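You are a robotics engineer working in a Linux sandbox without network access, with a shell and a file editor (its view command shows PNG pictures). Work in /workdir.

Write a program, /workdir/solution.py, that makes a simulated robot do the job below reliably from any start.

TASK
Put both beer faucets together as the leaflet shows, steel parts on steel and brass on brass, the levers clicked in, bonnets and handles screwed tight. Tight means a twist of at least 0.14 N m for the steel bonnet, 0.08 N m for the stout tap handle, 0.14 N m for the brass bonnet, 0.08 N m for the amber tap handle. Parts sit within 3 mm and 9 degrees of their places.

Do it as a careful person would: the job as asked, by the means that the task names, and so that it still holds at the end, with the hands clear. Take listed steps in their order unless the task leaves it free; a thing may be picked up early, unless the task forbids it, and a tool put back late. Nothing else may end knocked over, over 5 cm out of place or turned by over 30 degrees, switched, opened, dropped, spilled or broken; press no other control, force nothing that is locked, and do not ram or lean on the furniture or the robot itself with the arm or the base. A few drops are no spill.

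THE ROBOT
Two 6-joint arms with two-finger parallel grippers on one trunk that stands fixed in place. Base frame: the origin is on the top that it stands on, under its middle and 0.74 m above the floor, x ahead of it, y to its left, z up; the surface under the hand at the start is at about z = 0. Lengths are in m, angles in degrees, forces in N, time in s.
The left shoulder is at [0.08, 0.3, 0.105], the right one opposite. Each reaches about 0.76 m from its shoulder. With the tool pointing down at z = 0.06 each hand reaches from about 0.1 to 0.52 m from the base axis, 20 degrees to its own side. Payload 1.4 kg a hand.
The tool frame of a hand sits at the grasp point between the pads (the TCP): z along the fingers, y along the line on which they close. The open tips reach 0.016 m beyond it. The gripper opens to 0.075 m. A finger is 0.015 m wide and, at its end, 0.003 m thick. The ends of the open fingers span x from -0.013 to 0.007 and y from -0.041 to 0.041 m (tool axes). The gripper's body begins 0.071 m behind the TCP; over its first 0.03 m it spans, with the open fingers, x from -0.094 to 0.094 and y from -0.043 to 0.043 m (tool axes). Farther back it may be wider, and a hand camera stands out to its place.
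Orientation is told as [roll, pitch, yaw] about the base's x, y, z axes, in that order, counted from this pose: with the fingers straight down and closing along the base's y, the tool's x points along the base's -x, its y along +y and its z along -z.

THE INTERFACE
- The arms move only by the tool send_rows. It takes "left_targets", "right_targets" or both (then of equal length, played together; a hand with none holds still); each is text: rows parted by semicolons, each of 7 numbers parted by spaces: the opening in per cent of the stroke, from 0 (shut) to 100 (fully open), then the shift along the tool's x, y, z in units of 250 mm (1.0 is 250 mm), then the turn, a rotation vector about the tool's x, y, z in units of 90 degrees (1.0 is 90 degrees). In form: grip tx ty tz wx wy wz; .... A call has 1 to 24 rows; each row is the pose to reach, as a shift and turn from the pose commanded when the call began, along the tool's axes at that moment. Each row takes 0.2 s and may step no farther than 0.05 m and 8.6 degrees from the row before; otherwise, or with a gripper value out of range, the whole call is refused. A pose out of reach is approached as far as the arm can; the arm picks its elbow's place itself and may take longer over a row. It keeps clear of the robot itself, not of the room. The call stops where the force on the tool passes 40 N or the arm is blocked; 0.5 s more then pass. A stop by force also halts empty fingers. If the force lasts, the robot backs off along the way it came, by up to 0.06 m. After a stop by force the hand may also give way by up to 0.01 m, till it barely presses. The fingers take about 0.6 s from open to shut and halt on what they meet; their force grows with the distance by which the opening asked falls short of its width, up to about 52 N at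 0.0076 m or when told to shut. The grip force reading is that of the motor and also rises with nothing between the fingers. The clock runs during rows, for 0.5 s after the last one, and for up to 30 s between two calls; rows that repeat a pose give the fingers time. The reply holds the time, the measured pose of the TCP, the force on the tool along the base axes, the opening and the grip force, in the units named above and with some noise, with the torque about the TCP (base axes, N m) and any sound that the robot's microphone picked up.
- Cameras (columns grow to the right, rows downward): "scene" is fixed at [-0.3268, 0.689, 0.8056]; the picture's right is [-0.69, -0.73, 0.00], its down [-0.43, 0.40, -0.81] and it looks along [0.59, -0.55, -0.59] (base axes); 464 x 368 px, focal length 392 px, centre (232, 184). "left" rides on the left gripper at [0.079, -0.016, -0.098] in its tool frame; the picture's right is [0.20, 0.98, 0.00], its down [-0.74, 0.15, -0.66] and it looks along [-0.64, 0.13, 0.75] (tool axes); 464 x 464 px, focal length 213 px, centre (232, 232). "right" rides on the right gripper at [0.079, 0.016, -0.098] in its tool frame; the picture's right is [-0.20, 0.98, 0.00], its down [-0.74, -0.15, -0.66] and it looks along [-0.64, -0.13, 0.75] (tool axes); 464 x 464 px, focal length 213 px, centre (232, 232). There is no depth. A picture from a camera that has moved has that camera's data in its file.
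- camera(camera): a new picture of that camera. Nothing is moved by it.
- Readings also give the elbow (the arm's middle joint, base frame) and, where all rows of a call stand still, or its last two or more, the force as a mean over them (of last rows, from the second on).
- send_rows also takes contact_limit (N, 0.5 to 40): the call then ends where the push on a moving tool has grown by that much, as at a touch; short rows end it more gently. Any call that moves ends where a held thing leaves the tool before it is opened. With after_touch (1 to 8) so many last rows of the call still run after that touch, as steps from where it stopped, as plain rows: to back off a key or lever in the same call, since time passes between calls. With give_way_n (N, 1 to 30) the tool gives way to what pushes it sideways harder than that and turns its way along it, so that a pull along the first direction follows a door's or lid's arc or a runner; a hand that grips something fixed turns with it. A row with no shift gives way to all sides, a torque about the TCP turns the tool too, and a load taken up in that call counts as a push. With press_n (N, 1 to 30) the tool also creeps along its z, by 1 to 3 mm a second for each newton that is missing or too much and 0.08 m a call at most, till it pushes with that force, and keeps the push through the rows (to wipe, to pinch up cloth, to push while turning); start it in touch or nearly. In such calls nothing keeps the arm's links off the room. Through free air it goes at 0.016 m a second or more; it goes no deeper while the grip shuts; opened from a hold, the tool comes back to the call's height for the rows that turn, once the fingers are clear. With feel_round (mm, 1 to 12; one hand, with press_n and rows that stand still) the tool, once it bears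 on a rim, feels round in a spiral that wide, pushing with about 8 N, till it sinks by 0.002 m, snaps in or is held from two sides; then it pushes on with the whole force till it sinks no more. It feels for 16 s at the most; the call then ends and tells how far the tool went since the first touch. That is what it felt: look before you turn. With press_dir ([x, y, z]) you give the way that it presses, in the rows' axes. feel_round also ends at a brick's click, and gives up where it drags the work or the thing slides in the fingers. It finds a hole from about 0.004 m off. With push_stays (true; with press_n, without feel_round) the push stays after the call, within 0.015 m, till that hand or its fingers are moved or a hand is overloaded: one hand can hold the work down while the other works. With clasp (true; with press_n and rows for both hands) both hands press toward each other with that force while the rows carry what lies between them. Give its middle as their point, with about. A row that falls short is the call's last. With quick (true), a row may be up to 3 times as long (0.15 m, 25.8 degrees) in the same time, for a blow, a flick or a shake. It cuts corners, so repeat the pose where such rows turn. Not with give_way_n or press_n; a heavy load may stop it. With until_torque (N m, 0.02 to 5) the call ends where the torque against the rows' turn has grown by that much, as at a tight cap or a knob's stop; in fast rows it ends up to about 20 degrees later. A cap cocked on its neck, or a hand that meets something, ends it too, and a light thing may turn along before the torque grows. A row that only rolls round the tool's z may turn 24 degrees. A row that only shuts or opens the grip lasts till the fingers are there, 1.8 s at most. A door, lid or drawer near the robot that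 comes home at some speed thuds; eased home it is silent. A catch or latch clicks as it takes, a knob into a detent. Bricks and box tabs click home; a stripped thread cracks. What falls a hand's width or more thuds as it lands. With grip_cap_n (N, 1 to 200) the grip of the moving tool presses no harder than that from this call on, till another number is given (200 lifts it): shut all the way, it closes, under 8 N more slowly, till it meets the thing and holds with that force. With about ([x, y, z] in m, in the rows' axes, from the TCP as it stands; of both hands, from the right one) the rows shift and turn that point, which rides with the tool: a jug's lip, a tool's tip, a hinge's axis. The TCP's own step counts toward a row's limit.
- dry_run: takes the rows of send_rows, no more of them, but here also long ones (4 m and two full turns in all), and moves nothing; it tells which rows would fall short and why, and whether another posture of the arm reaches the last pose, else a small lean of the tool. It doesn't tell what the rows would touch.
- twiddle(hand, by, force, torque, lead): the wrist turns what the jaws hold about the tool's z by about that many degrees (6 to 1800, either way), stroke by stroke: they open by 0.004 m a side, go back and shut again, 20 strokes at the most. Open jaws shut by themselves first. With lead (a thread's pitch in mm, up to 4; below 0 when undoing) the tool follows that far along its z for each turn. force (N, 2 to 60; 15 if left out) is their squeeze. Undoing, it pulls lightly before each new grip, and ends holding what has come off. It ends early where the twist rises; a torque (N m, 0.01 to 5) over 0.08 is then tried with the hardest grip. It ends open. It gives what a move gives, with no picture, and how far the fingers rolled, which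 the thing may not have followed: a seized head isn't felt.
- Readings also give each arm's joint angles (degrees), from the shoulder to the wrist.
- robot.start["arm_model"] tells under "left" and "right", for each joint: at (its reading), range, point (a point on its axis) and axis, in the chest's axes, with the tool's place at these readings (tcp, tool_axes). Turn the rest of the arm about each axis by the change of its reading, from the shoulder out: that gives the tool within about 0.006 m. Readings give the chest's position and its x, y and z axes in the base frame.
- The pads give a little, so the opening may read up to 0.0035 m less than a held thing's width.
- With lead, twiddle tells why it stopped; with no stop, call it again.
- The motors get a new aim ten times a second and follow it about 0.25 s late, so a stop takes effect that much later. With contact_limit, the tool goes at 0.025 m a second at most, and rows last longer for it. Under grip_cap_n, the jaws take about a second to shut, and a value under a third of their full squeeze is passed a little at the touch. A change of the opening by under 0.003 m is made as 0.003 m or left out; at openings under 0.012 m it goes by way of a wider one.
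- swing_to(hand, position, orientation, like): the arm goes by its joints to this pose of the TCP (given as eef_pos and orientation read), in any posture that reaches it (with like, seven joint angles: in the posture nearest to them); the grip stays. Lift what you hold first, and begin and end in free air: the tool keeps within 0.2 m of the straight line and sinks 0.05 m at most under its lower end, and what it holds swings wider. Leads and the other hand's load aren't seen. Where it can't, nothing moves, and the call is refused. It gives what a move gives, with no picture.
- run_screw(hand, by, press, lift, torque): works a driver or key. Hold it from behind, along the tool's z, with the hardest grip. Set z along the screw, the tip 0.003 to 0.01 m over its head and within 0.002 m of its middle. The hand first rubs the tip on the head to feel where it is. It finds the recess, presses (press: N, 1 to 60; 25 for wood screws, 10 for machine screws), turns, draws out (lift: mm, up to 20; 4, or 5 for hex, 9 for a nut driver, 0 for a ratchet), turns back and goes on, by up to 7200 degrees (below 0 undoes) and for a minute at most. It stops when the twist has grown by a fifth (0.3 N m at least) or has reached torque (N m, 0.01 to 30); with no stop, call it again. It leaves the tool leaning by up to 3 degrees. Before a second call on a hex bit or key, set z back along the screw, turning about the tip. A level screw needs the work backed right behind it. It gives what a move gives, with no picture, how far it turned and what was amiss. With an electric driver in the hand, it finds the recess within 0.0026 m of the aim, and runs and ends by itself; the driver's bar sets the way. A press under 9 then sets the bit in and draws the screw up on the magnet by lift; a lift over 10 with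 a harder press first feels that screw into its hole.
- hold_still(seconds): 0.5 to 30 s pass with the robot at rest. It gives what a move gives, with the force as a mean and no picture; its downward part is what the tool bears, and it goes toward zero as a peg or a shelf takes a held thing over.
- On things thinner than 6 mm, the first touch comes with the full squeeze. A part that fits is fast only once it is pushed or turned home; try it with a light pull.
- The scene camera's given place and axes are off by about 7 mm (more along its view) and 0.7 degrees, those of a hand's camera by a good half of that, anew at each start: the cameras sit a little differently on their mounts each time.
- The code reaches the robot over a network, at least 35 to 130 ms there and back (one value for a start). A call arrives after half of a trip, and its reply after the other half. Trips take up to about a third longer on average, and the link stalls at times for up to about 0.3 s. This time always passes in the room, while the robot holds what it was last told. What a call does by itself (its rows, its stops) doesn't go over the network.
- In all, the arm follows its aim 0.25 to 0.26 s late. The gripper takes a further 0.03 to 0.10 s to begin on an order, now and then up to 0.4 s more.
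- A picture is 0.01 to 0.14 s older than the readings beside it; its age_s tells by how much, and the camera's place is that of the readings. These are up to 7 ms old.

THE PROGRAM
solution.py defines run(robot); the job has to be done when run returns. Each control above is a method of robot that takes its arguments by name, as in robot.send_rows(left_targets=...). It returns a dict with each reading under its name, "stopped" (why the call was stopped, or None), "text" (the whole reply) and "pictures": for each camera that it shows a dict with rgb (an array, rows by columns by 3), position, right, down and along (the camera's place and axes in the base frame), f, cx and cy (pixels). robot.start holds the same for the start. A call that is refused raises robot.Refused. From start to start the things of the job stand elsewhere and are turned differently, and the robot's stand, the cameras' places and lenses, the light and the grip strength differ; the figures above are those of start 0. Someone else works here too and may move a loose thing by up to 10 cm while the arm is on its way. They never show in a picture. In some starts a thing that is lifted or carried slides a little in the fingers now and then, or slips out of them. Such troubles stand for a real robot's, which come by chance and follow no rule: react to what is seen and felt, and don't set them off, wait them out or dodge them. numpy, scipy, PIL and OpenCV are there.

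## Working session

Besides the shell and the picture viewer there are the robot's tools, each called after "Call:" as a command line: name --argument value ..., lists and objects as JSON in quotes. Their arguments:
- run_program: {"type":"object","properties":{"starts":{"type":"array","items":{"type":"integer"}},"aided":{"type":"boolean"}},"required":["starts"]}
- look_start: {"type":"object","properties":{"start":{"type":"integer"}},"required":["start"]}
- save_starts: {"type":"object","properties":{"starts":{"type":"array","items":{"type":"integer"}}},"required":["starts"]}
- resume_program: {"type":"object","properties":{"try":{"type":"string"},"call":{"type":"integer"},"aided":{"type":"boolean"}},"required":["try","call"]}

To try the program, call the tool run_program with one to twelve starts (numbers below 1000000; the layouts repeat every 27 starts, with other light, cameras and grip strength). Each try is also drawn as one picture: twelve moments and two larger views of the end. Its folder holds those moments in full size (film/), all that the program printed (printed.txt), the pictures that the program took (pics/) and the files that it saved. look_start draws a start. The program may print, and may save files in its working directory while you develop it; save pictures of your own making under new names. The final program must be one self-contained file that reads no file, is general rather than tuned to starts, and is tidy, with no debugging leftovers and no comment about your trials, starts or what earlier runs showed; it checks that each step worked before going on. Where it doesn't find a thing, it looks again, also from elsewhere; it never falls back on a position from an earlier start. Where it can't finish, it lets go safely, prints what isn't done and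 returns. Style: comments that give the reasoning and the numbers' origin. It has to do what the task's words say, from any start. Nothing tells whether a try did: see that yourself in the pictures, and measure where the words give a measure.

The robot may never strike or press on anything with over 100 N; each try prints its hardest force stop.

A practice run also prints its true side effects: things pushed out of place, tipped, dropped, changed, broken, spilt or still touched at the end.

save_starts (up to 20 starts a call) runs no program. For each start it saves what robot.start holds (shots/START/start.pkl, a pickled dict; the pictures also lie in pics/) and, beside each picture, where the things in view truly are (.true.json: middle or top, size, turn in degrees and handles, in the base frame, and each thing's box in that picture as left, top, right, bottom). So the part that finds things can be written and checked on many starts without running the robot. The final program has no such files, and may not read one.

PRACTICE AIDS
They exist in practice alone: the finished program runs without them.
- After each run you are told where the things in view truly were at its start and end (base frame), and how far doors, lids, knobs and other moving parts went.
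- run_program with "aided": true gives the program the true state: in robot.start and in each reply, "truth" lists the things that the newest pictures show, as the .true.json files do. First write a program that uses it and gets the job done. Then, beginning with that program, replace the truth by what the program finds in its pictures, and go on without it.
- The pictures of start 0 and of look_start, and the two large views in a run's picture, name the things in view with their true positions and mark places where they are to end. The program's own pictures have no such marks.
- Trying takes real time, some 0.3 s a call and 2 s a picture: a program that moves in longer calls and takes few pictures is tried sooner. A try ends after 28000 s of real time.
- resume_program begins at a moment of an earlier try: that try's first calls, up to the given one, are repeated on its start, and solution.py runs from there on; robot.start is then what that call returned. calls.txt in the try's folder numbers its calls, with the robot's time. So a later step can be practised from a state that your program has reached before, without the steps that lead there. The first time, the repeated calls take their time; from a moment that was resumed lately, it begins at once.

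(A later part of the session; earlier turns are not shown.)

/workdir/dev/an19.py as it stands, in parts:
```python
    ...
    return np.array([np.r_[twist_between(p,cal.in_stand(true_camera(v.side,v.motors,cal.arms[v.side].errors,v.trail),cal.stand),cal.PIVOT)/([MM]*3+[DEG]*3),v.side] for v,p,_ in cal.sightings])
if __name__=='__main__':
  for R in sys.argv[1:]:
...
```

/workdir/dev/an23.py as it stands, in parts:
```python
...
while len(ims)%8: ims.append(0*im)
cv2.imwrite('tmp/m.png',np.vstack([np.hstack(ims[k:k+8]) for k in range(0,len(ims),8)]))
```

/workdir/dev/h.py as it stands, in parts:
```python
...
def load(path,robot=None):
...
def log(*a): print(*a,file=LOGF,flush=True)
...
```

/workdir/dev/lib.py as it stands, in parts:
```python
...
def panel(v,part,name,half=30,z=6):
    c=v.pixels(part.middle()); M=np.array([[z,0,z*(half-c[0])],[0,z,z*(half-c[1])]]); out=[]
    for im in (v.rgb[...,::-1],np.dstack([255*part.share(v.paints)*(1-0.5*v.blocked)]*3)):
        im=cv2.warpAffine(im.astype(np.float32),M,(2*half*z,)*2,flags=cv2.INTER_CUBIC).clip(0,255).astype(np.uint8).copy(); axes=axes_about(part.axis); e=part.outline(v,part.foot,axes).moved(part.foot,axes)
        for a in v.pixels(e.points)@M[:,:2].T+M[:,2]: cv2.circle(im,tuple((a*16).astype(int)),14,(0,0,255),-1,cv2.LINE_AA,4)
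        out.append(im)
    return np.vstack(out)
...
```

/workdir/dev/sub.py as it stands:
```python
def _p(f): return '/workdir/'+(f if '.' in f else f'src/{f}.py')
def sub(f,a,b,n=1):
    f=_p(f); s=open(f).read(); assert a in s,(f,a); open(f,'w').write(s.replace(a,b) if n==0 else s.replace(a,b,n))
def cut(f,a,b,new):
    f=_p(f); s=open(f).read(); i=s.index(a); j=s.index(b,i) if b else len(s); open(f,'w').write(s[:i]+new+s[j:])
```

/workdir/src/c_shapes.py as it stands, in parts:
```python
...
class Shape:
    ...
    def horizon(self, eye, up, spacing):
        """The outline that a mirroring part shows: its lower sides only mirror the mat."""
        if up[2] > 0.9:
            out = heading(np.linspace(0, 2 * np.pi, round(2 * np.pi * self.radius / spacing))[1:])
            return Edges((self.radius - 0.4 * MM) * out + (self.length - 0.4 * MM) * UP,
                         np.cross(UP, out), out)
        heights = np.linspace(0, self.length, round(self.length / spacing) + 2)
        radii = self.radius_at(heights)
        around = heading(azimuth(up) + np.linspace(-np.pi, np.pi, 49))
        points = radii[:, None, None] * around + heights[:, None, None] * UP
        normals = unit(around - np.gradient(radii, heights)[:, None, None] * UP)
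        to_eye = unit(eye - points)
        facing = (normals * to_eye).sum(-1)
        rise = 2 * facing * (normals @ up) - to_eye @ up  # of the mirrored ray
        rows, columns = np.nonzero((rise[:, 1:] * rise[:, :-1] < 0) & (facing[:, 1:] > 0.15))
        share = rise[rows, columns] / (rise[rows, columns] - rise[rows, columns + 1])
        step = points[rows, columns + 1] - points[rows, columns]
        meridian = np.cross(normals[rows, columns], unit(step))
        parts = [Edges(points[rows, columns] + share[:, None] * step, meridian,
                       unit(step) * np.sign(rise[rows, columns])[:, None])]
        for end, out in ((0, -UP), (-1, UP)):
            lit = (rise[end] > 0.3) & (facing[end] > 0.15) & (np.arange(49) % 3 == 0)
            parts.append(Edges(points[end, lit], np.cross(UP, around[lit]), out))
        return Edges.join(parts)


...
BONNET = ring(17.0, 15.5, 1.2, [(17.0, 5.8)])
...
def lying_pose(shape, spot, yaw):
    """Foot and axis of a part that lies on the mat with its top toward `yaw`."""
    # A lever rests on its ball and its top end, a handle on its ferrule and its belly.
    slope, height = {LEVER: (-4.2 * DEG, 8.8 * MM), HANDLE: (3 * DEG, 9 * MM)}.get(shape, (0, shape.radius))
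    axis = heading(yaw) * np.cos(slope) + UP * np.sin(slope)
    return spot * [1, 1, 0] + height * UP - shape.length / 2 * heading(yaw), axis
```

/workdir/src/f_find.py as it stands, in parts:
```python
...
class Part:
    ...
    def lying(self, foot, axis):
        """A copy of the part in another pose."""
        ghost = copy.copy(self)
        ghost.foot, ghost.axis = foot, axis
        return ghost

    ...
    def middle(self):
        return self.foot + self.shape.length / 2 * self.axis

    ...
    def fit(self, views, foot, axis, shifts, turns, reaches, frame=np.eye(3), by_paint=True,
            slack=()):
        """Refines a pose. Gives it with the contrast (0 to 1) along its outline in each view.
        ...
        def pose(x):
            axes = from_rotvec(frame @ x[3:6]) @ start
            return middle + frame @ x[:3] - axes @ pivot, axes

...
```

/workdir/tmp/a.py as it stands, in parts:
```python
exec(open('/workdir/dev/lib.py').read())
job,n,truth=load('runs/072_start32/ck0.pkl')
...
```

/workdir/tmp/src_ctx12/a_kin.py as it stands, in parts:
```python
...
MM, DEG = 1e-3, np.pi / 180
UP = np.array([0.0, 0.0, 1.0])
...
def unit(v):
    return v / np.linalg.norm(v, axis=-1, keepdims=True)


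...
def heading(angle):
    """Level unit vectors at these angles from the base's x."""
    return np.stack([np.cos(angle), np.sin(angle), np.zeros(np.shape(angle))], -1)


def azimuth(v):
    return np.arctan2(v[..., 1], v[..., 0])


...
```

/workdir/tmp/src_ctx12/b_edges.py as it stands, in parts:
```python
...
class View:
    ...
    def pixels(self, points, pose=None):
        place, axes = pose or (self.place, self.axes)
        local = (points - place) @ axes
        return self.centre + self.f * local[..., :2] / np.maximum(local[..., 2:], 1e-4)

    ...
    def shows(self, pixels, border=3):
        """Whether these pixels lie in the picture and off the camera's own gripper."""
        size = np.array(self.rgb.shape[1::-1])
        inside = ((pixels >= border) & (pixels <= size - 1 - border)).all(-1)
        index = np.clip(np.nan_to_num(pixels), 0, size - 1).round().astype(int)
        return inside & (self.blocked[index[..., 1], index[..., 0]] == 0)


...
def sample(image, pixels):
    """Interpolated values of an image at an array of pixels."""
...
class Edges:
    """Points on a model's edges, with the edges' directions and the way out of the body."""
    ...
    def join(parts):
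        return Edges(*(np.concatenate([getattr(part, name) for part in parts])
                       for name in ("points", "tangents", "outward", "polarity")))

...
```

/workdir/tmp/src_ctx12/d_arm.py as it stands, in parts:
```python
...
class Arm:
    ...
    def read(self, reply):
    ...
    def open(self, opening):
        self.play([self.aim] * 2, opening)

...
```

Call:
resume_program --try "072_start32" --call 196 --aided true

```text
start 32: the program ran to its end; ended at 1033 s after 463 calls; force stops 0; side effects: none; picture: runs/073_start32/film.png
truly, at the start (base frame, m): bearing cup middle [0.354, 0.159, 0.006], turned 44.0 degrees; steel collar middle [0.086, -0.001, 0.007], turned 90.0 degrees; lever seat middle [0.047, -0.145, 0.005], turned 20.0 degrees; steel lever middle [0.336, -0.167, 0.007], turned 33.0 degrees; steel bonnet middle [0.169, -0.286, 0.009], turned 80.0 degrees; stout tap handle middle [0.307, 0.218, 0.021], turned 174.0 degrees; brass lever middle [0.215, 0.364, 0.007], turned -14.0 degrees; brass bonnet middle [0.146, 0.268, 0.009], turned -115.0 degrees; amber tap handle middle [0.271, -0.388, 0.011], turned -143.0 degrees; faucet parts card middle [0.526, -0.347, 0.142], turned -80.0 degrees; drying board middle [0.31, -0.255, 0.014], turned -90.0 degrees; drying board middle [0.279, 0.244, 0.014], turned -87.0 degrees; leaflet middle [0.556, 0.391, 0.133], turned -75.0 degrees
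truly, at the end (base frame, m): bearing cup middle [0.395, 0.227, 0.006], turned -72.0 degrees; steel collar middle [0.215, -0.208, 0.007], turned 69.0 degrees; lever seat middle [0.194, -0.408, 0.005], turned -85.0 degrees; brass collar middle [0.093, -0.042, 0.009], turned 143.0 degrees; steel lever middle [0.336, -0.167, 0.007], turned 33.0 degrees; steel bonnet middle [0.351, -0.376, 0.009], turned 7.0 degrees; stout tap handle middle [0.307, 0.218, 0.021], turned 174.0 degrees; brass lever middle [0.215, 0.363, 0.007], turned -87.0 degrees; brass bonnet middle [0.305, 0.385, 0.009], turned -76.0 degrees; amber tap handle middle [0.271, -0.388, 0.011], turned -143.0 degrees; drying board middle [0.279, 0.244, 0.014], turned -87.0 degrees; leaflet middle [0.556, 0.391, 0.133], turned -75.0 degrees; drying board middle [0.31, -0.255, 0.014], turned -90.0 degrees
brass bonnet Trouble('the left hand was stopped: stopped in row 4 (left hand): the held thing left the tool; the commanded pose is now the measured one')
Mishap: the brass bonnet slipped out.
brass collar Trouble('there is no room to put the brass collar down')
```

```bash
cd /workdir; grep -vE "^(refit|reached|felt|  File|    )" runs/073_start32/log.txt | cut -c1-200; cat > dev/an24.py <<'EOF'
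exec(open('/workdir/dev/lib.py').read())
def crop(v,P,half,n):
    c=v.pixels(P); z=n/2/(half/np.linalg.norm(P-v.place)*v.f); M=np.array([[z,0,n/2-z*c[0]],[0,z,n/2-z*c[1]]])
    return cv2.warpAffine(v.rgb[...,::-1].astype(np.float32),M,(n,n),flags=cv2.INTER_CUBIC).clip(0,255).astype(np.uint8).copy()
if __name__=='__main__':
    rows=[]; n=190
    for run in sys.argv[1:]:
      for name in sorted({f.split('/')[-1].rsplit('_',1)[0] for f in glob.glob(run+'/ring_*.pkl')}):
        row=[]
        for tag in('up','side','down'):
            f=f'{run}/{name}_{tag}.pkl'; ims=[]
            if os.path.exists(f):
                V,p,t,_=load(f); ims=[crop(v,p.middle(),p.shape.radius*1.9,n) for v in V]
                cv2.putText(ims[0],f'{name[5:]} {tag} {t and t["tilt"]}',(3,12),0,0.42,(0,0,0),1)
            row+=ims+[np.zeros((n,n,3),np.uint8)]*(2-len(ims))
        rows.append(np.hstack(row))
    cv2.imwrite('tmp/m.png',np.vstack(rows))
EOF
python3 dev/an24.py runs/073_start32
```

```text
COLLECT brass bonnet up (array([ 5.6 , -1.73, -0.04]), 0, -115.0) [-0. -0.  1.] 205
brass bonnet left lean -32 merit 0.65 tip
COLLECT brass bonnet side (array([ 5.07, -6.93, -0.5 ]), 90, -132.0) [ 0.73 -0.68  0.  ] 239
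brass bonnet left lean 57 merit 0.52 tip
MISHAP Trouble('the left hand was stopped: stopped in row 4 (left hand): the held thing left the tool; the commanded pose is now the measured one') Traceback (most recent call last):
<run_path>.Trouble: the left hand was stopped: stopped in row 4 (left hand): the held thing left the tool; the commanded pose is now the measured one

MISHAP 257 the brass bonnet slipped out | check_grip < get_free < recover 
find brass bonnet 0.58 [311.25 382.02   0.82] [-0. -0.  1.]
COLLECT first seat up (array([1.13, 0.9 , 0.6 ]), 0, 20.0) [-0. -0.  1.] 290
first seat right lean -32 merit 0.97 tip
COLLECT first seat side (array([ 0.57, -3.14,  0.3 ]), 90, 172.0) [-0.17 -0.98  0.  ] 335
first seat right lean 57 merit 0.79 tip
COLLECT first seat down (array([-3.9 ,  1.91, -0.5 ]), 180, -85.0) [0. 0. 1.] 372
COLLECT first cup up (array([ 3.92, -3.21,  0.54]), 0, 44.0) [-0.  0.  1.] 380
first cup left lean 42 merit 1.00 tip
COLLECT first cup side (array([ 7.14, -0.86,  0.3 ]), 90, -12.0) [0.22 0.98 0.  ] 416
first cup left lean -47 merit 0.41 tip
COLLECT first cup down (array([ 3.47, -2.75, -0.5 ]), 180, -72.0) [0. 0. 1.] 452
COLLECT steel collar up (array([2.77, 0.38, 0.45]), 0, 90.0) [0. 0. 1.] 460
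steel collar right lean 42 merit 0.61 tip
COLLECT steel collar side (array([ 2.94, -1.98, -0.5 ]), 90, -102.0) [ 0.97 -0.23  0.  ] 500
steel collar right lean 57 merit 0.75 tip
COLLECT steel collar down (array([ 1.73, -1.79,  0.  ]), 180, 69.0) [0. 0. 1.] 534
COLLECT steel bonnet up (array([ 0.02, -1.59, -1.44]), 0, 80.0) [-0.  0.  1.] 541
steel bonnet right lean -32 merit 0.84 tip
COLLECT steel bonnet side (array([ 2.27, -5.22, -0.5 ]), 90, 14.0) [ 0.23 -0.97  0.  ] 580
steel bonnet right lean 57 merit 0.38 tip
COLLECT steel bonnet down (array([-4.18, -1.74, -0.5 ]), 180, 7.0) [0. 0. 1.] 616
COLLECT brass collar up (array([ 2.32, -3.95,  0.16]), 0, 61.0) [-0.  0.  1.] 622
brass collar right lean -32 merit 0.85 tip
MISHAP Trouble('there is no room to put the brass collar down') Traceback (most recent call last):
<run_path>.Trouble: there is no room to put the brass collar down

CK 0 659
```

View /workdir/tmp/m.png

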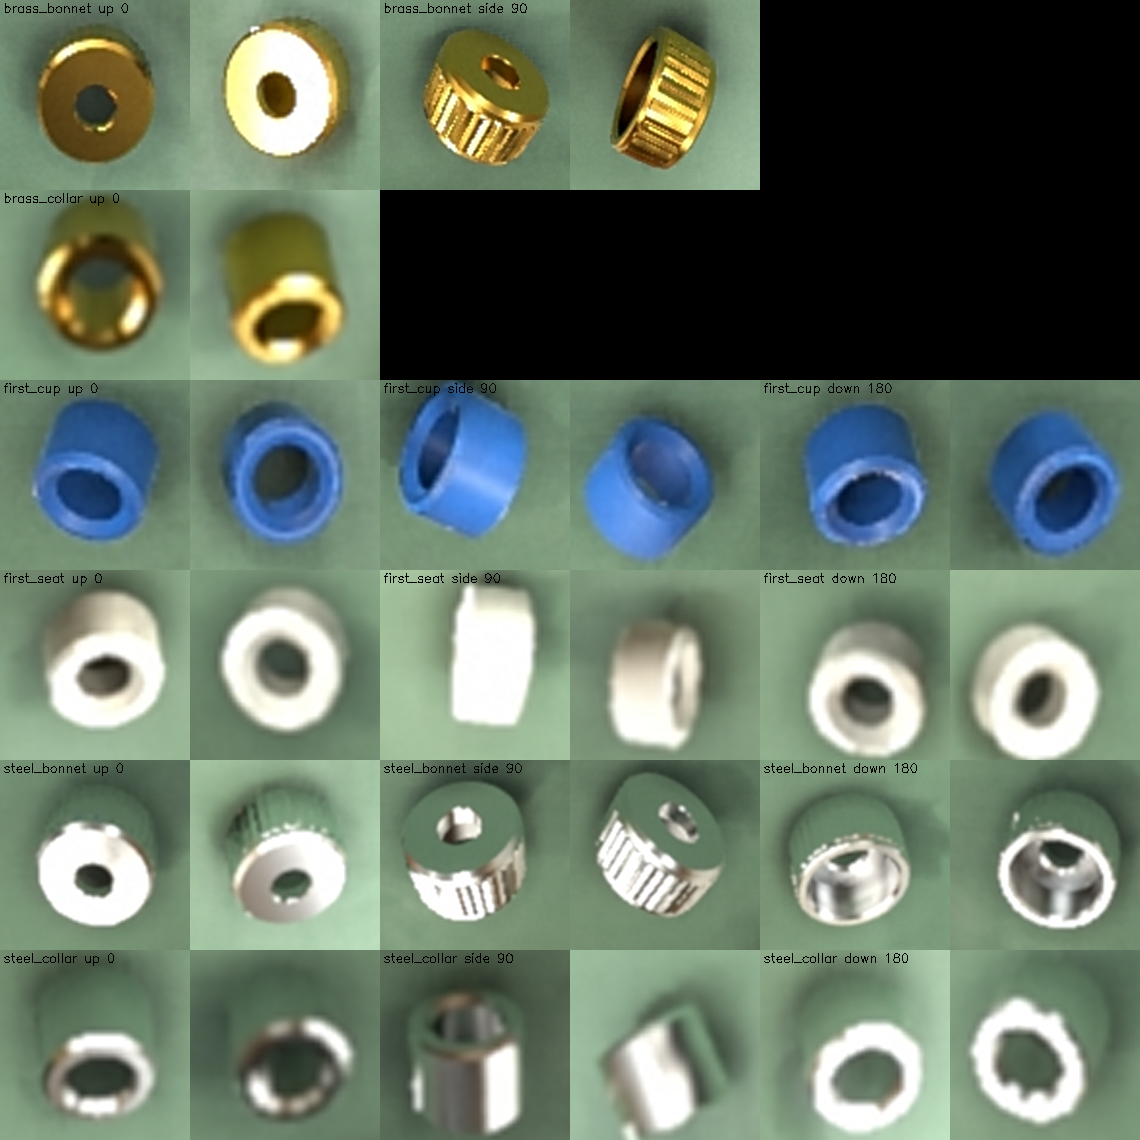

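```bash
cd /workdir; cat src/b_edges.py
```

```text
# ======================================================================================
# Pictures and edge fitting
# ======================================================================================

class View:
    """A picture, with the place and axes (right, down, along) of its camera."""

    def __init__(self, picture):
        self.rgb = np.asarray(picture["rgb"], np.float32)
        self.f = picture["f"]
        # cx and cy count from the picture's corner, array indices from a pixel's middle.
        self.centre = np.array([picture["cx"], picture["cy"]]) - 0.5
        self.place = np.array(picture["position"], float)
        told = np.stack([picture["right"], picture["down"], picture["along"]], 1)
        self.axes = Rotation.from_matrix(told).as_matrix()
        self.blocked = np.zeros(self.rgb.shape[:2], np.uint8)

    def showing(self, image):
        """The same view with another picture in it."""
        other = copy.copy(self)
        other.rgb = image
        return other

    def pixels(self, points, pose=None):
        place, axes = pose or (self.place, self.axes)
        local = (points - place) @ axes
        return self.centre + self.f * local[..., :2] / np.maximum(local[..., 2:], 1e-4)

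    def rays(self, pixels):
        flat = (np.asarray(pixels, float) - self.centre) / self.f
        return unit(np.concatenate([flat, np.ones(flat.shape[:-1] + (1,))], -1) @ self.axes.T)

    def on_level(self, pixels, z):
        rays = self.rays(pixels)
        return self.place + rays * (z - self.place[2]) / np.minimum(rays[..., 2:], -1e-3)

    def silhouette(self, bodies):
        """A mask of the pixels covered by convex bodies, each given by its corners."""
        mask = np.zeros(self.rgb.shape[:2], np.uint8)
        for points in bodies:
            depth = (points - self.place) @ self.axes[:, 2] - 0.01
            front, back = depth > 0, depth <= 0
            if front.any():
                share = (depth[front, None] / (depth[front, None] - depth[back]))[..., None]
                cut = points[front, None] + share * (points[back] - points[front, None])
                pixels = self.pixels(np.r_[points[front], cut.reshape(-1, 3)])
                cv2.fillConvexPoly(mask, cv2.convexHull((4 * pixels).astype(np.int32)), 1, shift=2)
        return mask

    def shows(self, pixels, border=3):
        """Whether these pixels lie in the picture and off the camera's own gripper."""
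        size = np.array(self.rgb.shape[1::-1])
        inside = ((pixels >= border) & (pixels <= size - 1 - border)).all(-1)
        index = np.clip(np.nan_to_num(pixels), 0, size - 1).round().astype(int)
        return inside & (self.blocked[index[..., 1], index[..., 0]] == 0)


def blurred(image, width):
    return cv2.GaussianBlur(image, (0, 0), width)


def disc(radius):
    return cv2.getStructuringElement(cv2.MORPH_ELLIPSE, (2 * radius + 1,) * 2)


def sample(image, pixels):
    """Interpolated values of an image at an array of pixels."""
    flat = np.clip(pixels.reshape(-1, 2), -9, 9999).astype(np.float32)
    width = 4096  # cv2.remap takes only maps with sides under 32767
    grid = np.resize(flat, (len(flat) // width + 1, np.clip(len(flat), 1, width), 2))
    values = cv2.remap(image, grid, None, cv2.INTER_LINEAR, borderMode=cv2.BORDER_REPLICATE)
    return values.reshape((-1,) + image.shape[2:])[:len(flat)].reshape(
        pixels.shape[:-1] + image.shape[2:])


GLARE = 0.34  # px by which blur shifts an edge to its darker side, as the pictures' gamma has it


def find_edges(image, pixels, normals, reach, polarity):
    """Offset (px) and height of the best colour step along each normal within `reach`.

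    Polarity +1 asks for a step to brighter along the normal, -1 to darker, 0 for either.
    """
    steps = np.arange(-reach - 1.25, reach + 1.3, 0.5)
    tangents = normals[:, ::-1] * [1, -1]
    line = pixels[:, None] + steps[:, None] * normals[:, None]
    profile = sum(sample(image, line + k * tangents[:, None]) for k in (-1, 0, 1)) / 3
    rise = np.atleast_3d(profile[:, 3:] - profile[:, :-3])
    offsets = (steps[3:] + steps[:-3]) / 2
    height = np.linalg.norm(rise, axis=-1)
    height *= polarity[:, None] * rise.sum(-1) >= 0
    peak = (height[:, 1:-1] >= height[:, :-2]) & (height[:, 1:-1] >= height[:, 2:])
    # A step of 60 levels is a sure edge: beyond that only nearness counts.
    merit = peak * np.tanh(height[:, 1:-1] / 60) * np.exp(-(offsets[1:-1] / reach)**2)
    best = merit.argmax(1)
    rows = np.arange(len(pixels))
    low, top, high = (height[rows, best + k] for k in range(3))
    between = np.clip(0.5 * (low - high) / np.minimum(low - 2 * top + high, -1e-6), -0.5, 0.5)
    offset = offsets[best + 1] + 0.5 * between
    if image.ndim == 3:
        offset += GLARE * rise[rows, best + 1].sum(-1) / np.maximum(np.sqrt(3) * top, 1e-6)
    return offset, top * peak[rows, best]


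class Edges:
    """Points on a model's edges, with the edges' directions and the way out of the body."""

    def __init__(self, points, tangents, outward, polarity=0):
        self.points = np.asarray(points, float)
        self.tangents = np.broadcast_to(tangents, self.points.shape)
        self.outward = np.broadcast_to(outward, self.points.shape)
        self.polarity = np.broadcast_to(polarity, len(self.points))

    def __getitem__(self, keep):
        return Edges(self.points[keep], self.tangents[keep], self.outward[keep],
                     self.polarity[keep])

    @staticmethod
    def join(parts):
        return Edges(*(np.concatenate([getattr(part, name) for part in parts])
                       for name in ("points", "tangents", "outward", "polarity")))

    @staticmethod
    def line(a, b, outward, polarity=0, spacing=4 * MM):
        a, b = np.asarray(a, float), np.asarray(b, float)
        count = max(1, round(np.linalg.norm(b - a) / spacing))
        share = (np.arange(count)[:, None] + 0.5) / count
        return Edges(a + share * (b - a), unit(b - a), outward, polarity)

    def moved(self, place, axes):
        return Edges(self.points @ axes.T + place, self.tangents @ axes.T,
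                     self.outward @ axes.T, self.polarity)

    def in_picture(self, view, pose=None):
        """Pixels of the points, and the edges' outward normals in the picture."""
        pixels = view.pixels(self.points, pose)
        along = unit(view.pixels(self.points + 1e-4 * self.tangents, pose) - pixels + 1e-12)
        normals = along[:, ::-1] * [1, -1]
        out = view.pixels(self.points + 1e-4 * self.outward, pose) - pixels
        return pixels, normals * np.where((normals * out).sum(1) < 0, -1, 1)[:, None]


class Fit:
    """Result of fit_edges: parameters, what the pictures tell of them, and how well it fits."""

    def __init__(self, x, information, share, count):
        self.x, self.information, self.share, self.count = x, information, share, count


EDGE_NOISE = 0.6  # px; twice the scatter of single points, as neighbours err alike
EDGE_FLOOR = 14.0  # colour levels; steps below that drown in the cameras' grain


def fit_edges(model, spread, reaches, start=None):
    """Fits parameters so that a model's edges lie on those in one or more pictures.

    model(x) gives a list of (view, camera pose or None, Edges, function of x that gives the
    pixels of those same edge points). Parameters have zero mean and the given spread.
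    """
    spread = np.asarray(spread, float)
    x = np.zeros(len(spread)) if start is None else np.array(start, float)
    information, share, count = np.zeros((len(x), len(x))), 0.0, 0
    for reach in reaches:
        slopes, gaps, heights = [], [], []
        for view, pose, edges, pixels_at in model(x):
            pixels, normals = edges.in_picture(view, pose)
            seen = view.shows(pixels)
            if seen.sum() < 3:
                continue
            pixels, normals = pixels[seen], normals[seen]
            gap, height = find_edges(view.rgb, pixels, normals, reach, edges.polarity[seen])
            height *= view.shows(pixels + gap[:, None] * normals)
            slopes.append(np.stack([((pixels_at(x + 1e-6 * e)[seen] - pixels) * normals).sum(1)
                                    for e in np.eye(len(x))], 1) / 1e-6)
            gaps.append(gap)
            heights.append(height)
        if not gaps:
            break
        slope, gap, height = np.concatenate(slopes), np.concatenate(gaps), np.concatenate(heights)
        trust = np.clip(height / EDGE_FLOOR - 0.5, 0, 1) / EDGE_NOISE**2
        step = np.zeros(len(x))
        for scale in np.geomspace(reach, max(0.7, reach / 5), 5):
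            weight = trust / (1 + ((gap - slope @ step) / scale)**2)**2
            information = slope.T @ (slope * weight[:, None])
            step = np.linalg.solve(information + np.diag(spread**-2),
                                   slope.T @ (weight * gap) - x * spread**-2)
        x = x + step
        good = (abs(gap - slope @ step) < 0.8) & (height > EDGE_FLOOR)
        share, count = good.mean(), good.sum()
    return Fit(x, information, share, count)
```

```bash
cd /workdir && cat > dev/an25.py <<'EOF'
exec(open('/workdir/dev/lib.py').read())
def hyp(V,p):
    out=[]; spot=p.middle()*[1,1,0]
    for foot,axis in [(spot,UP)]+[lying_pose(p.shape,spot,y) for y in np.arange(0,180,30)*DEG]:
        f,a,c=p.fit(V,foot,axis,[5*MM,5*MM,1.2*MM],15*DEG*UP*(axis[2]<.7),(12,8,5,3,2,1.5),slack=[1.5*MM,.4*MM]); out.append((np.nanmean(c),f,a,c))
    return out
for run in sys.argv[1:]:
  for f in sorted(glob.glob(run+'/ring_*.pkl')):
    V,p,t,_=load(f)
    for v in V: v.rgb=v.rgb.astype(np.float32)
    s=f'{f.split("/")[-1][5:-4]:22s}'
    for creases in (1,0):
        keep=p.shape.creases
        if not creases: p.shape.creases=keep[:0]
        H=hyp(V,p); p.shape.creases=keep
        b=max(H[1:],key=lambda h:h[0]); s+=f' | stand {H[0][0]:.2f} lie {b[0]:.2f} {"OK " if (H[0][0]>b[0])==(t["tilt"]!=90) else "BAD"}'
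        if t['tilt']==90: s+=f' dyaw {(azimuth(b[2])-azimuth(p.axis)+np.pi/2)%np.pi/DEG-90:4.0f}'
        else: s+=' '*10
    print(s)
EOF
python3 dev/an25.py runs/073_start32
```

```text
brass_bonnet_side      | stand 0.21 lie 0.69 OK  dyaw    2 | stand 0.31 lie 0.78 OK  dyaw    2
brass_bonnet_up        | stand 0.53 lie 0.30 OK            | stand 0.64 lie 0.33 OK           
brass_collar_up        | stand 0.55 lie 0.59 BAD           | stand 0.76 lie 0.64 OK           
first_cup_down         | stand 0.64 lie 0.71 BAD           | stand 0.93 lie 0.81 OK           
first_cup_side         | stand 0.46 lie 0.80 OK  dyaw   -2 | stand 0.66 lie 0.95 OK  dyaw   -1
first_cup_up           | stand 0.62 lie 0.64 BAD           | stand 0.93 lie 0.78 OK           
first_seat_down        | stand 0.62 lie 0.60 OK            | stand 0.87 lie 0.70 OK           
first_seat_side        | stand 0.36 lie 0.81 OK  dyaw    0 | stand 0.47 lie 0.81 OK  dyaw    0
first_seat_up          | stand 0.60 lie 0.65 BAD           | stand 0.85 lie 0.75 OK           
steel_bonnet_down      | stand 0.80 lie 0.45 OK            | stand 0.80 lie 0.45 OK           
steel_bonnet_side      | stand 0.34 lie 0.29 BAD dyaw  -60 | stand 0.34 lie 0.29 BAD dyaw  -60
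steel_bonnet_up        | stand 0.82 lie 0.46 OK            | stand 0.82 lie 0.46 OK           
steel_collar_down      | stand 0.89 lie 0.51 OK            | stand 0.89 lie 0.51 OK           
steel_collar_side      | stand 0.56 lie 0.57 OK  dyaw    5 | stand 0.56 lie 0.57 OK  dyaw    5
steel_collar_up        | stand 0.86 lie 0.51 OK            | stand 0.86 lie 0.51 OK           
```

```bash
cd /workdir && cat > tmp/a.py <<'EOF'
exec(open('/workdir/dev/lib.py').read())
ims=[]
for n in ('steel_bonnet_side','steel_collar_side'):
    V,p,t,_=load(f'runs/073_start32/ring_{n}.pkl')
    for v in V: v.rgb=v.rgb.astype(np.float32)
    f,a,c=p.fit(V,p.foot,p.axis,[5*MM,5*MM,1.2*MM],15*DEG*UP,(12,8,5,3,2,1.5),slack=[1.5*MM,.4*MM]); print(n,(f-p.foot)/MM,a,p.axis,c)
    ims+=[panel(v,p.lying(f,a),n,40,4) for v in V]
cv2.imwrite('tmp/m.png',np.hstack(ims))
EOF
python3 tmp/a.py; grep -A8 "steel bonnet right lean 57" runs/073_start32/log.txt
```

```text
steel_bonnet_side [-1.56  5.08  2.37] [ 0.15 -0.99  0.  ] [ 0.23 -0.97  0.  ] [0.32 0.38]
steel_collar_side [-2.4   3.59 -0.02] [ 0.96 -0.28  0.  ] [ 0.97 -0.23  0.  ] [0.38 0.7 ]
steel bonnet right lean 57 merit 0.38 tip
refit steel bonnet [-3.03  1.76  2.98] [0.44 0.47]
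refit steel bonnet [ 2.72 -0.61 -1.33] [0.45 0.52 0.4 ]
felt 0.7 seen 1.7
refit steel bonnet [ 0.22 -0.11  0.01] [0.45 0.51 0.4 ]
reached [-0.06 -0.27 -0.84] False False
COLLECT steel bonnet down (array([-4.18, -1.74, -0.5 ]), 180, 7.0) [0. 0. 1.] 616
COLLECT brass collar up (array([ 2.32, -3.95,  0.16]), 0, 61.0) [-0.  0.  1.] 622
brass collar right lean -32 merit 0.85 tip
```

View /workdir/tmp/m.png

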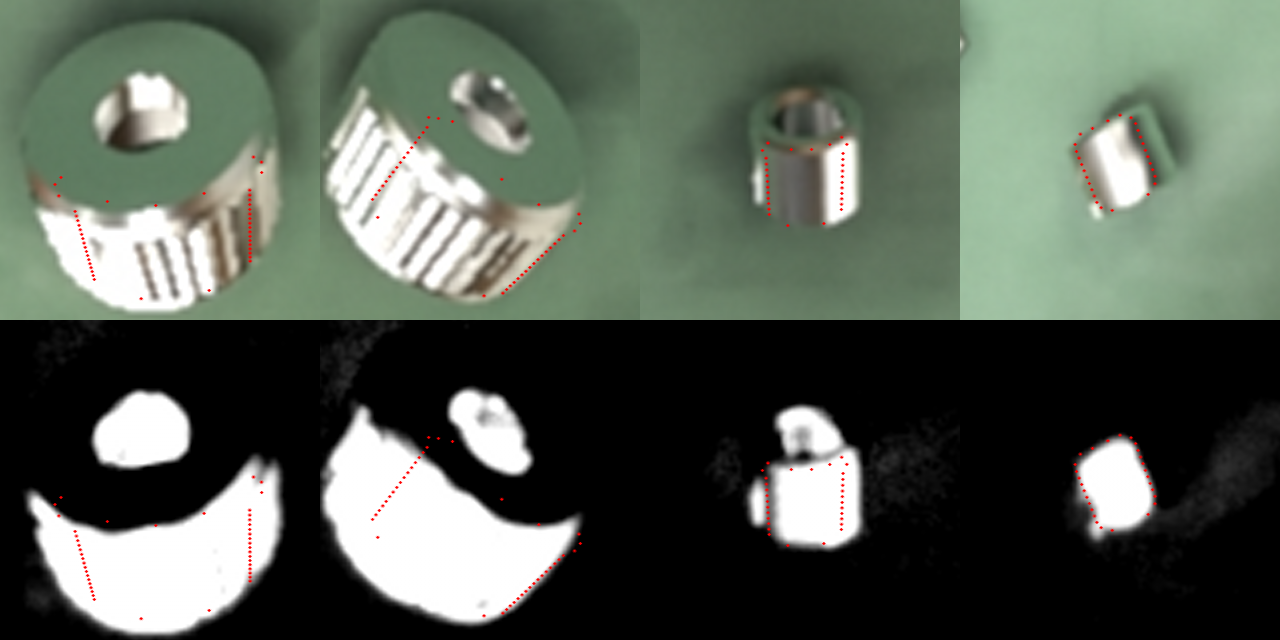

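```bash
cd /workdir && cat > tmp/e.py <<'EOF'
exec(open('dev/sub.py').read())
sub('c_shapes','''        if up[2] > 0.9:
            out = heading(np.linspace(0, 2 * np.pi, round(2 * np.pi * self.radius / spacing))[1:])
            return Edges((self.radius - 0.4 * MM) * out + (self.length - 0.4 * MM) * UP,
                         np.cross(UP, out), out)
''','''        if self.length < 0.03:
            # A ring that stands shows its top; one that lies, its upper side between two arcs.
            out = heading(np.linspace(0, 2 * np.pi, round(2 * np.pi * self.radius / spacing))[1:])
            low, high = (self.radius - 0.4 * MM) * out + np.multiply.outer(
                [[0.4 * MM], [self.length - 0.4 * MM]], UP)
            if up[2] > 0.9:
                return Edges(high, np.cross(UP, out), out)
            facing = out @ unit(eye)
            lit = (facing > 0.15) & (2 * facing * (out @ up) > unit(eye) @ up - 0.3)
            return Edges.join([Edges(rim, np.cross(UP, out), way)[lit]
                               for rim, way in ((low, -UP), (high, UP))])
''')
EOF
python3 tmp/e.py; python3 dev/an25.py runs/073_start32 | grep steel; python3 tmp/a.py
```

```text
steel_bonnet_down      | stand 0.80 lie 0.40 OK            | stand 0.80 lie 0.40 OK           
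steel_bonnet_side      | stand 0.34 lie 0.72 OK  dyaw    2 | stand 0.34 lie 0.72 OK  dyaw    2
steel_bonnet_up        | stand 0.82 lie 0.35 OK            | stand 0.82 lie 0.35 OK           
steel_collar_down      | stand 0.89 lie 0.37 OK            | stand 0.89 lie 0.37 OK           
steel_collar_side      | stand 0.56 lie 0.61 OK  dyaw   84 | stand 0.56 lie 0.61 OK  dyaw   84
steel_collar_up        | stand 0.86 lie 0.52 OK            | stand 0.86 lie 0.52 OK           
steel_bonnet_side [-6.66  4.87  3.7 ] [ 0.26 -0.97  0.  ] [ 0.23 -0.97  0.  ] [0.67 0.81]
steel_collar_side [-3.14  2.19 -0.1 ] [ 0.98 -0.22 -0.  ] [ 0.97 -0.23  0.  ] [0.46 0.61]
```

View /workdir/tmp/m.png

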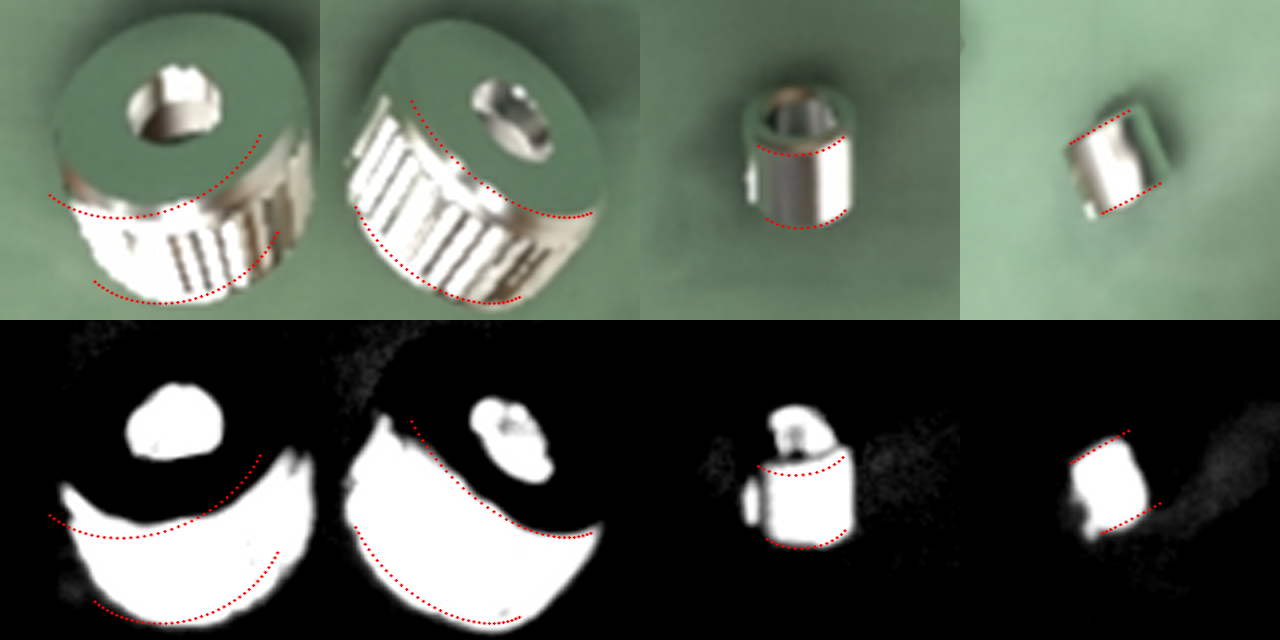

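```bash
cd /workdir && cat > tmp/a.py <<'EOF'
exec(open('/workdir/dev/lib.py').read())
def rough(v,foot,lo,hi):
    radii=np.arange(lo,hi,0.5)[:,None,None]*MM; around=heading(np.arange(0,360,10)*DEG)
    px=v.pixels(foot+BONNET.length*UP+radii*around); L=sample(np.log(v.rgb.astype(np.float32)+25),px)
    step=np.linalg.norm(L[3:]-L[:-3],axis=-1).max(0); seen=v.shows(px).all(0)
    return np.median(step[seen]) if seen.sum()>8 else np.nan
R=[]
for f in sorted(glob.glob('runs/0[67]*/*_hold.pkl')):
    try: v,p,h0,h,pose,t=load(f)
    except Exception as e: continue
    if p.shape is not BONNET or not t: continue
    foot=pose[0]+pose[1]@h.foot; R.append((t['tilt']>90,p.name,rough(v,foot,4,8),rough(v,foot,9,13.6),f))
for f in sorted(glob.glob('runs/07*/ring_*bonnet_[ud]*.pkl')):
    V,p,t,_=load(f)
    for v in V: v.rgb=v.rgb.astype(np.float32)
    foot,a,c=p.fit(V,p.foot,UP,[5*MM,5*MM,1.2*MM],0,(12,8,5,3,2,1.5),slack=[1.5*MM,.4*MM])
    for v in V: R.append((t['tilt']>90,p.name,rough(v,foot,4,8),rough(v,foot,9,13.6),f))
for r in sorted(R,key=lambda r:r[3]/r[2]): print(r[0],r[1],'%.2f %.2f ratio %.2f'%(r[2],r[3],r[3]/r[2]),r[4][5:])
EOF
python3 tmp/a.py | awk 'NR%4==0 || NR>40'
```

```text
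False steel bonnet 0.98 0.06 ratio 0.06 072_start32/0657_hold.pkl
False brass bonnet 1.72 0.13 ratio 0.07 064_start11/0631_hold.pkl
False steel bonnet 1.43 0.15 ratio 0.11 061_start13/0548_hold.pkl
False steel bonnet 1.15 0.14 ratio 0.12 061_start12/0476_hold.pkl
False brass bonnet 1.64 0.21 ratio 0.13 069_start30/0885_hold.pkl
False brass bonnet 1.43 0.21 ratio 0.15 061_start13/0720_hold.pkl
False brass bonnet 0.78 0.12 ratio 0.16 072_start32/0810_hold.pkl
False brass bonnet 0.74 0.18 ratio 0.24 061_start13/0751_hold.pkl
False brass bonnet 0.52 0.24 ratio 0.47 069_start38/0707_hold.pkl
True brass bonnet 0.23 0.95 ratio 4.14 072_start32/0937_hold.pkl
True brass bonnet 0.25 1.12 ratio 4.48 072_start32/0880_hold.pkl
```

```bash
cd /workdir && cat > tmp/b.py <<'EOF'
exec(open('/workdir/dev/lib.py').read())
# effect of creases on the in-hand fits
D={}
for f in sorted(glob.glob('runs/0[67]*/*_hold.pkl')):
    try: v,p,h0,h,pose,t=load(f)
    except Exception as e: continue
    if p.is_rod or p.mirrors: continue
    v.rgb=v.rgb.astype(np.float32); foot=pose[0]+pose[1]@h0.foot; ax=pose[1]@h0.axis; out=[]
    for cr in (1,0):
        keep=p.shape.creases
        if not cr: p.shape.creases=keep[:0]
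        g,a,c=p.fit([v],foot,ax,[1*MM,.3*MM,1*MM],0,(6,4,3,2,1.5),pose[1]); p.shape.creases=keep; out+=[*((g-foot)@pose[1])[[0,2]]/MM,c[0]]
    D.setdefault(p.name.split()[1],[]).append(out)
for k,v in D.items(): v=np.array(v); print(k,len(v),v.mean(0),v.std(0),v.min(0)[[2,5]])
EOF
python3 tmp/b.py; ls ck | head -50
```

```text
seat 37 [-0.02 -0.15  0.28 -0.23 -0.3   0.44] [0.66 0.67 0.15 0.64 0.66 0.23] [0. 0.]
cup 35 [-0.44 -0.1   0.59 -0.44 -0.08  0.88] [0.43 0.44 0.06 0.44 0.43 0.06] [0.41 0.67]
bonnet 19 [-0.31 -0.27  0.63 -0.38 -0.17  0.85] [0.57 0.64 0.09 0.56 0.69 0.07] [0.35 0.63]
collar 13 [-0.8   0.22  0.53 -0.86  0.49  0.74] [0.49 0.73 0.1  0.43 0.53 0.11] [0.3  0.52]
bonnet4_1.pkl
collar_1.pkl
down_0.pkl
handle_0.pkl
nocollar_0.pkl
sc_0.pkl
sc_1.pkl
sc_10.pkl
sc_11.pkl
sc_12.pkl
sc_13.pkl
sc_2.pkl
sc_3.pkl
sc_5.pkl
sc_6.pkl
sc_8.pkl
sc_9.pkl
sur_0.pkl
sur_1.pkl
sur_10.pkl
sur_11.pkl
sur_12.pkl
sur_13.pkl
sur_2.pkl
sur_3.pkl
sur_5.pkl
sur_6.pkl
sur_8.pkl
sur_9.pkl
```

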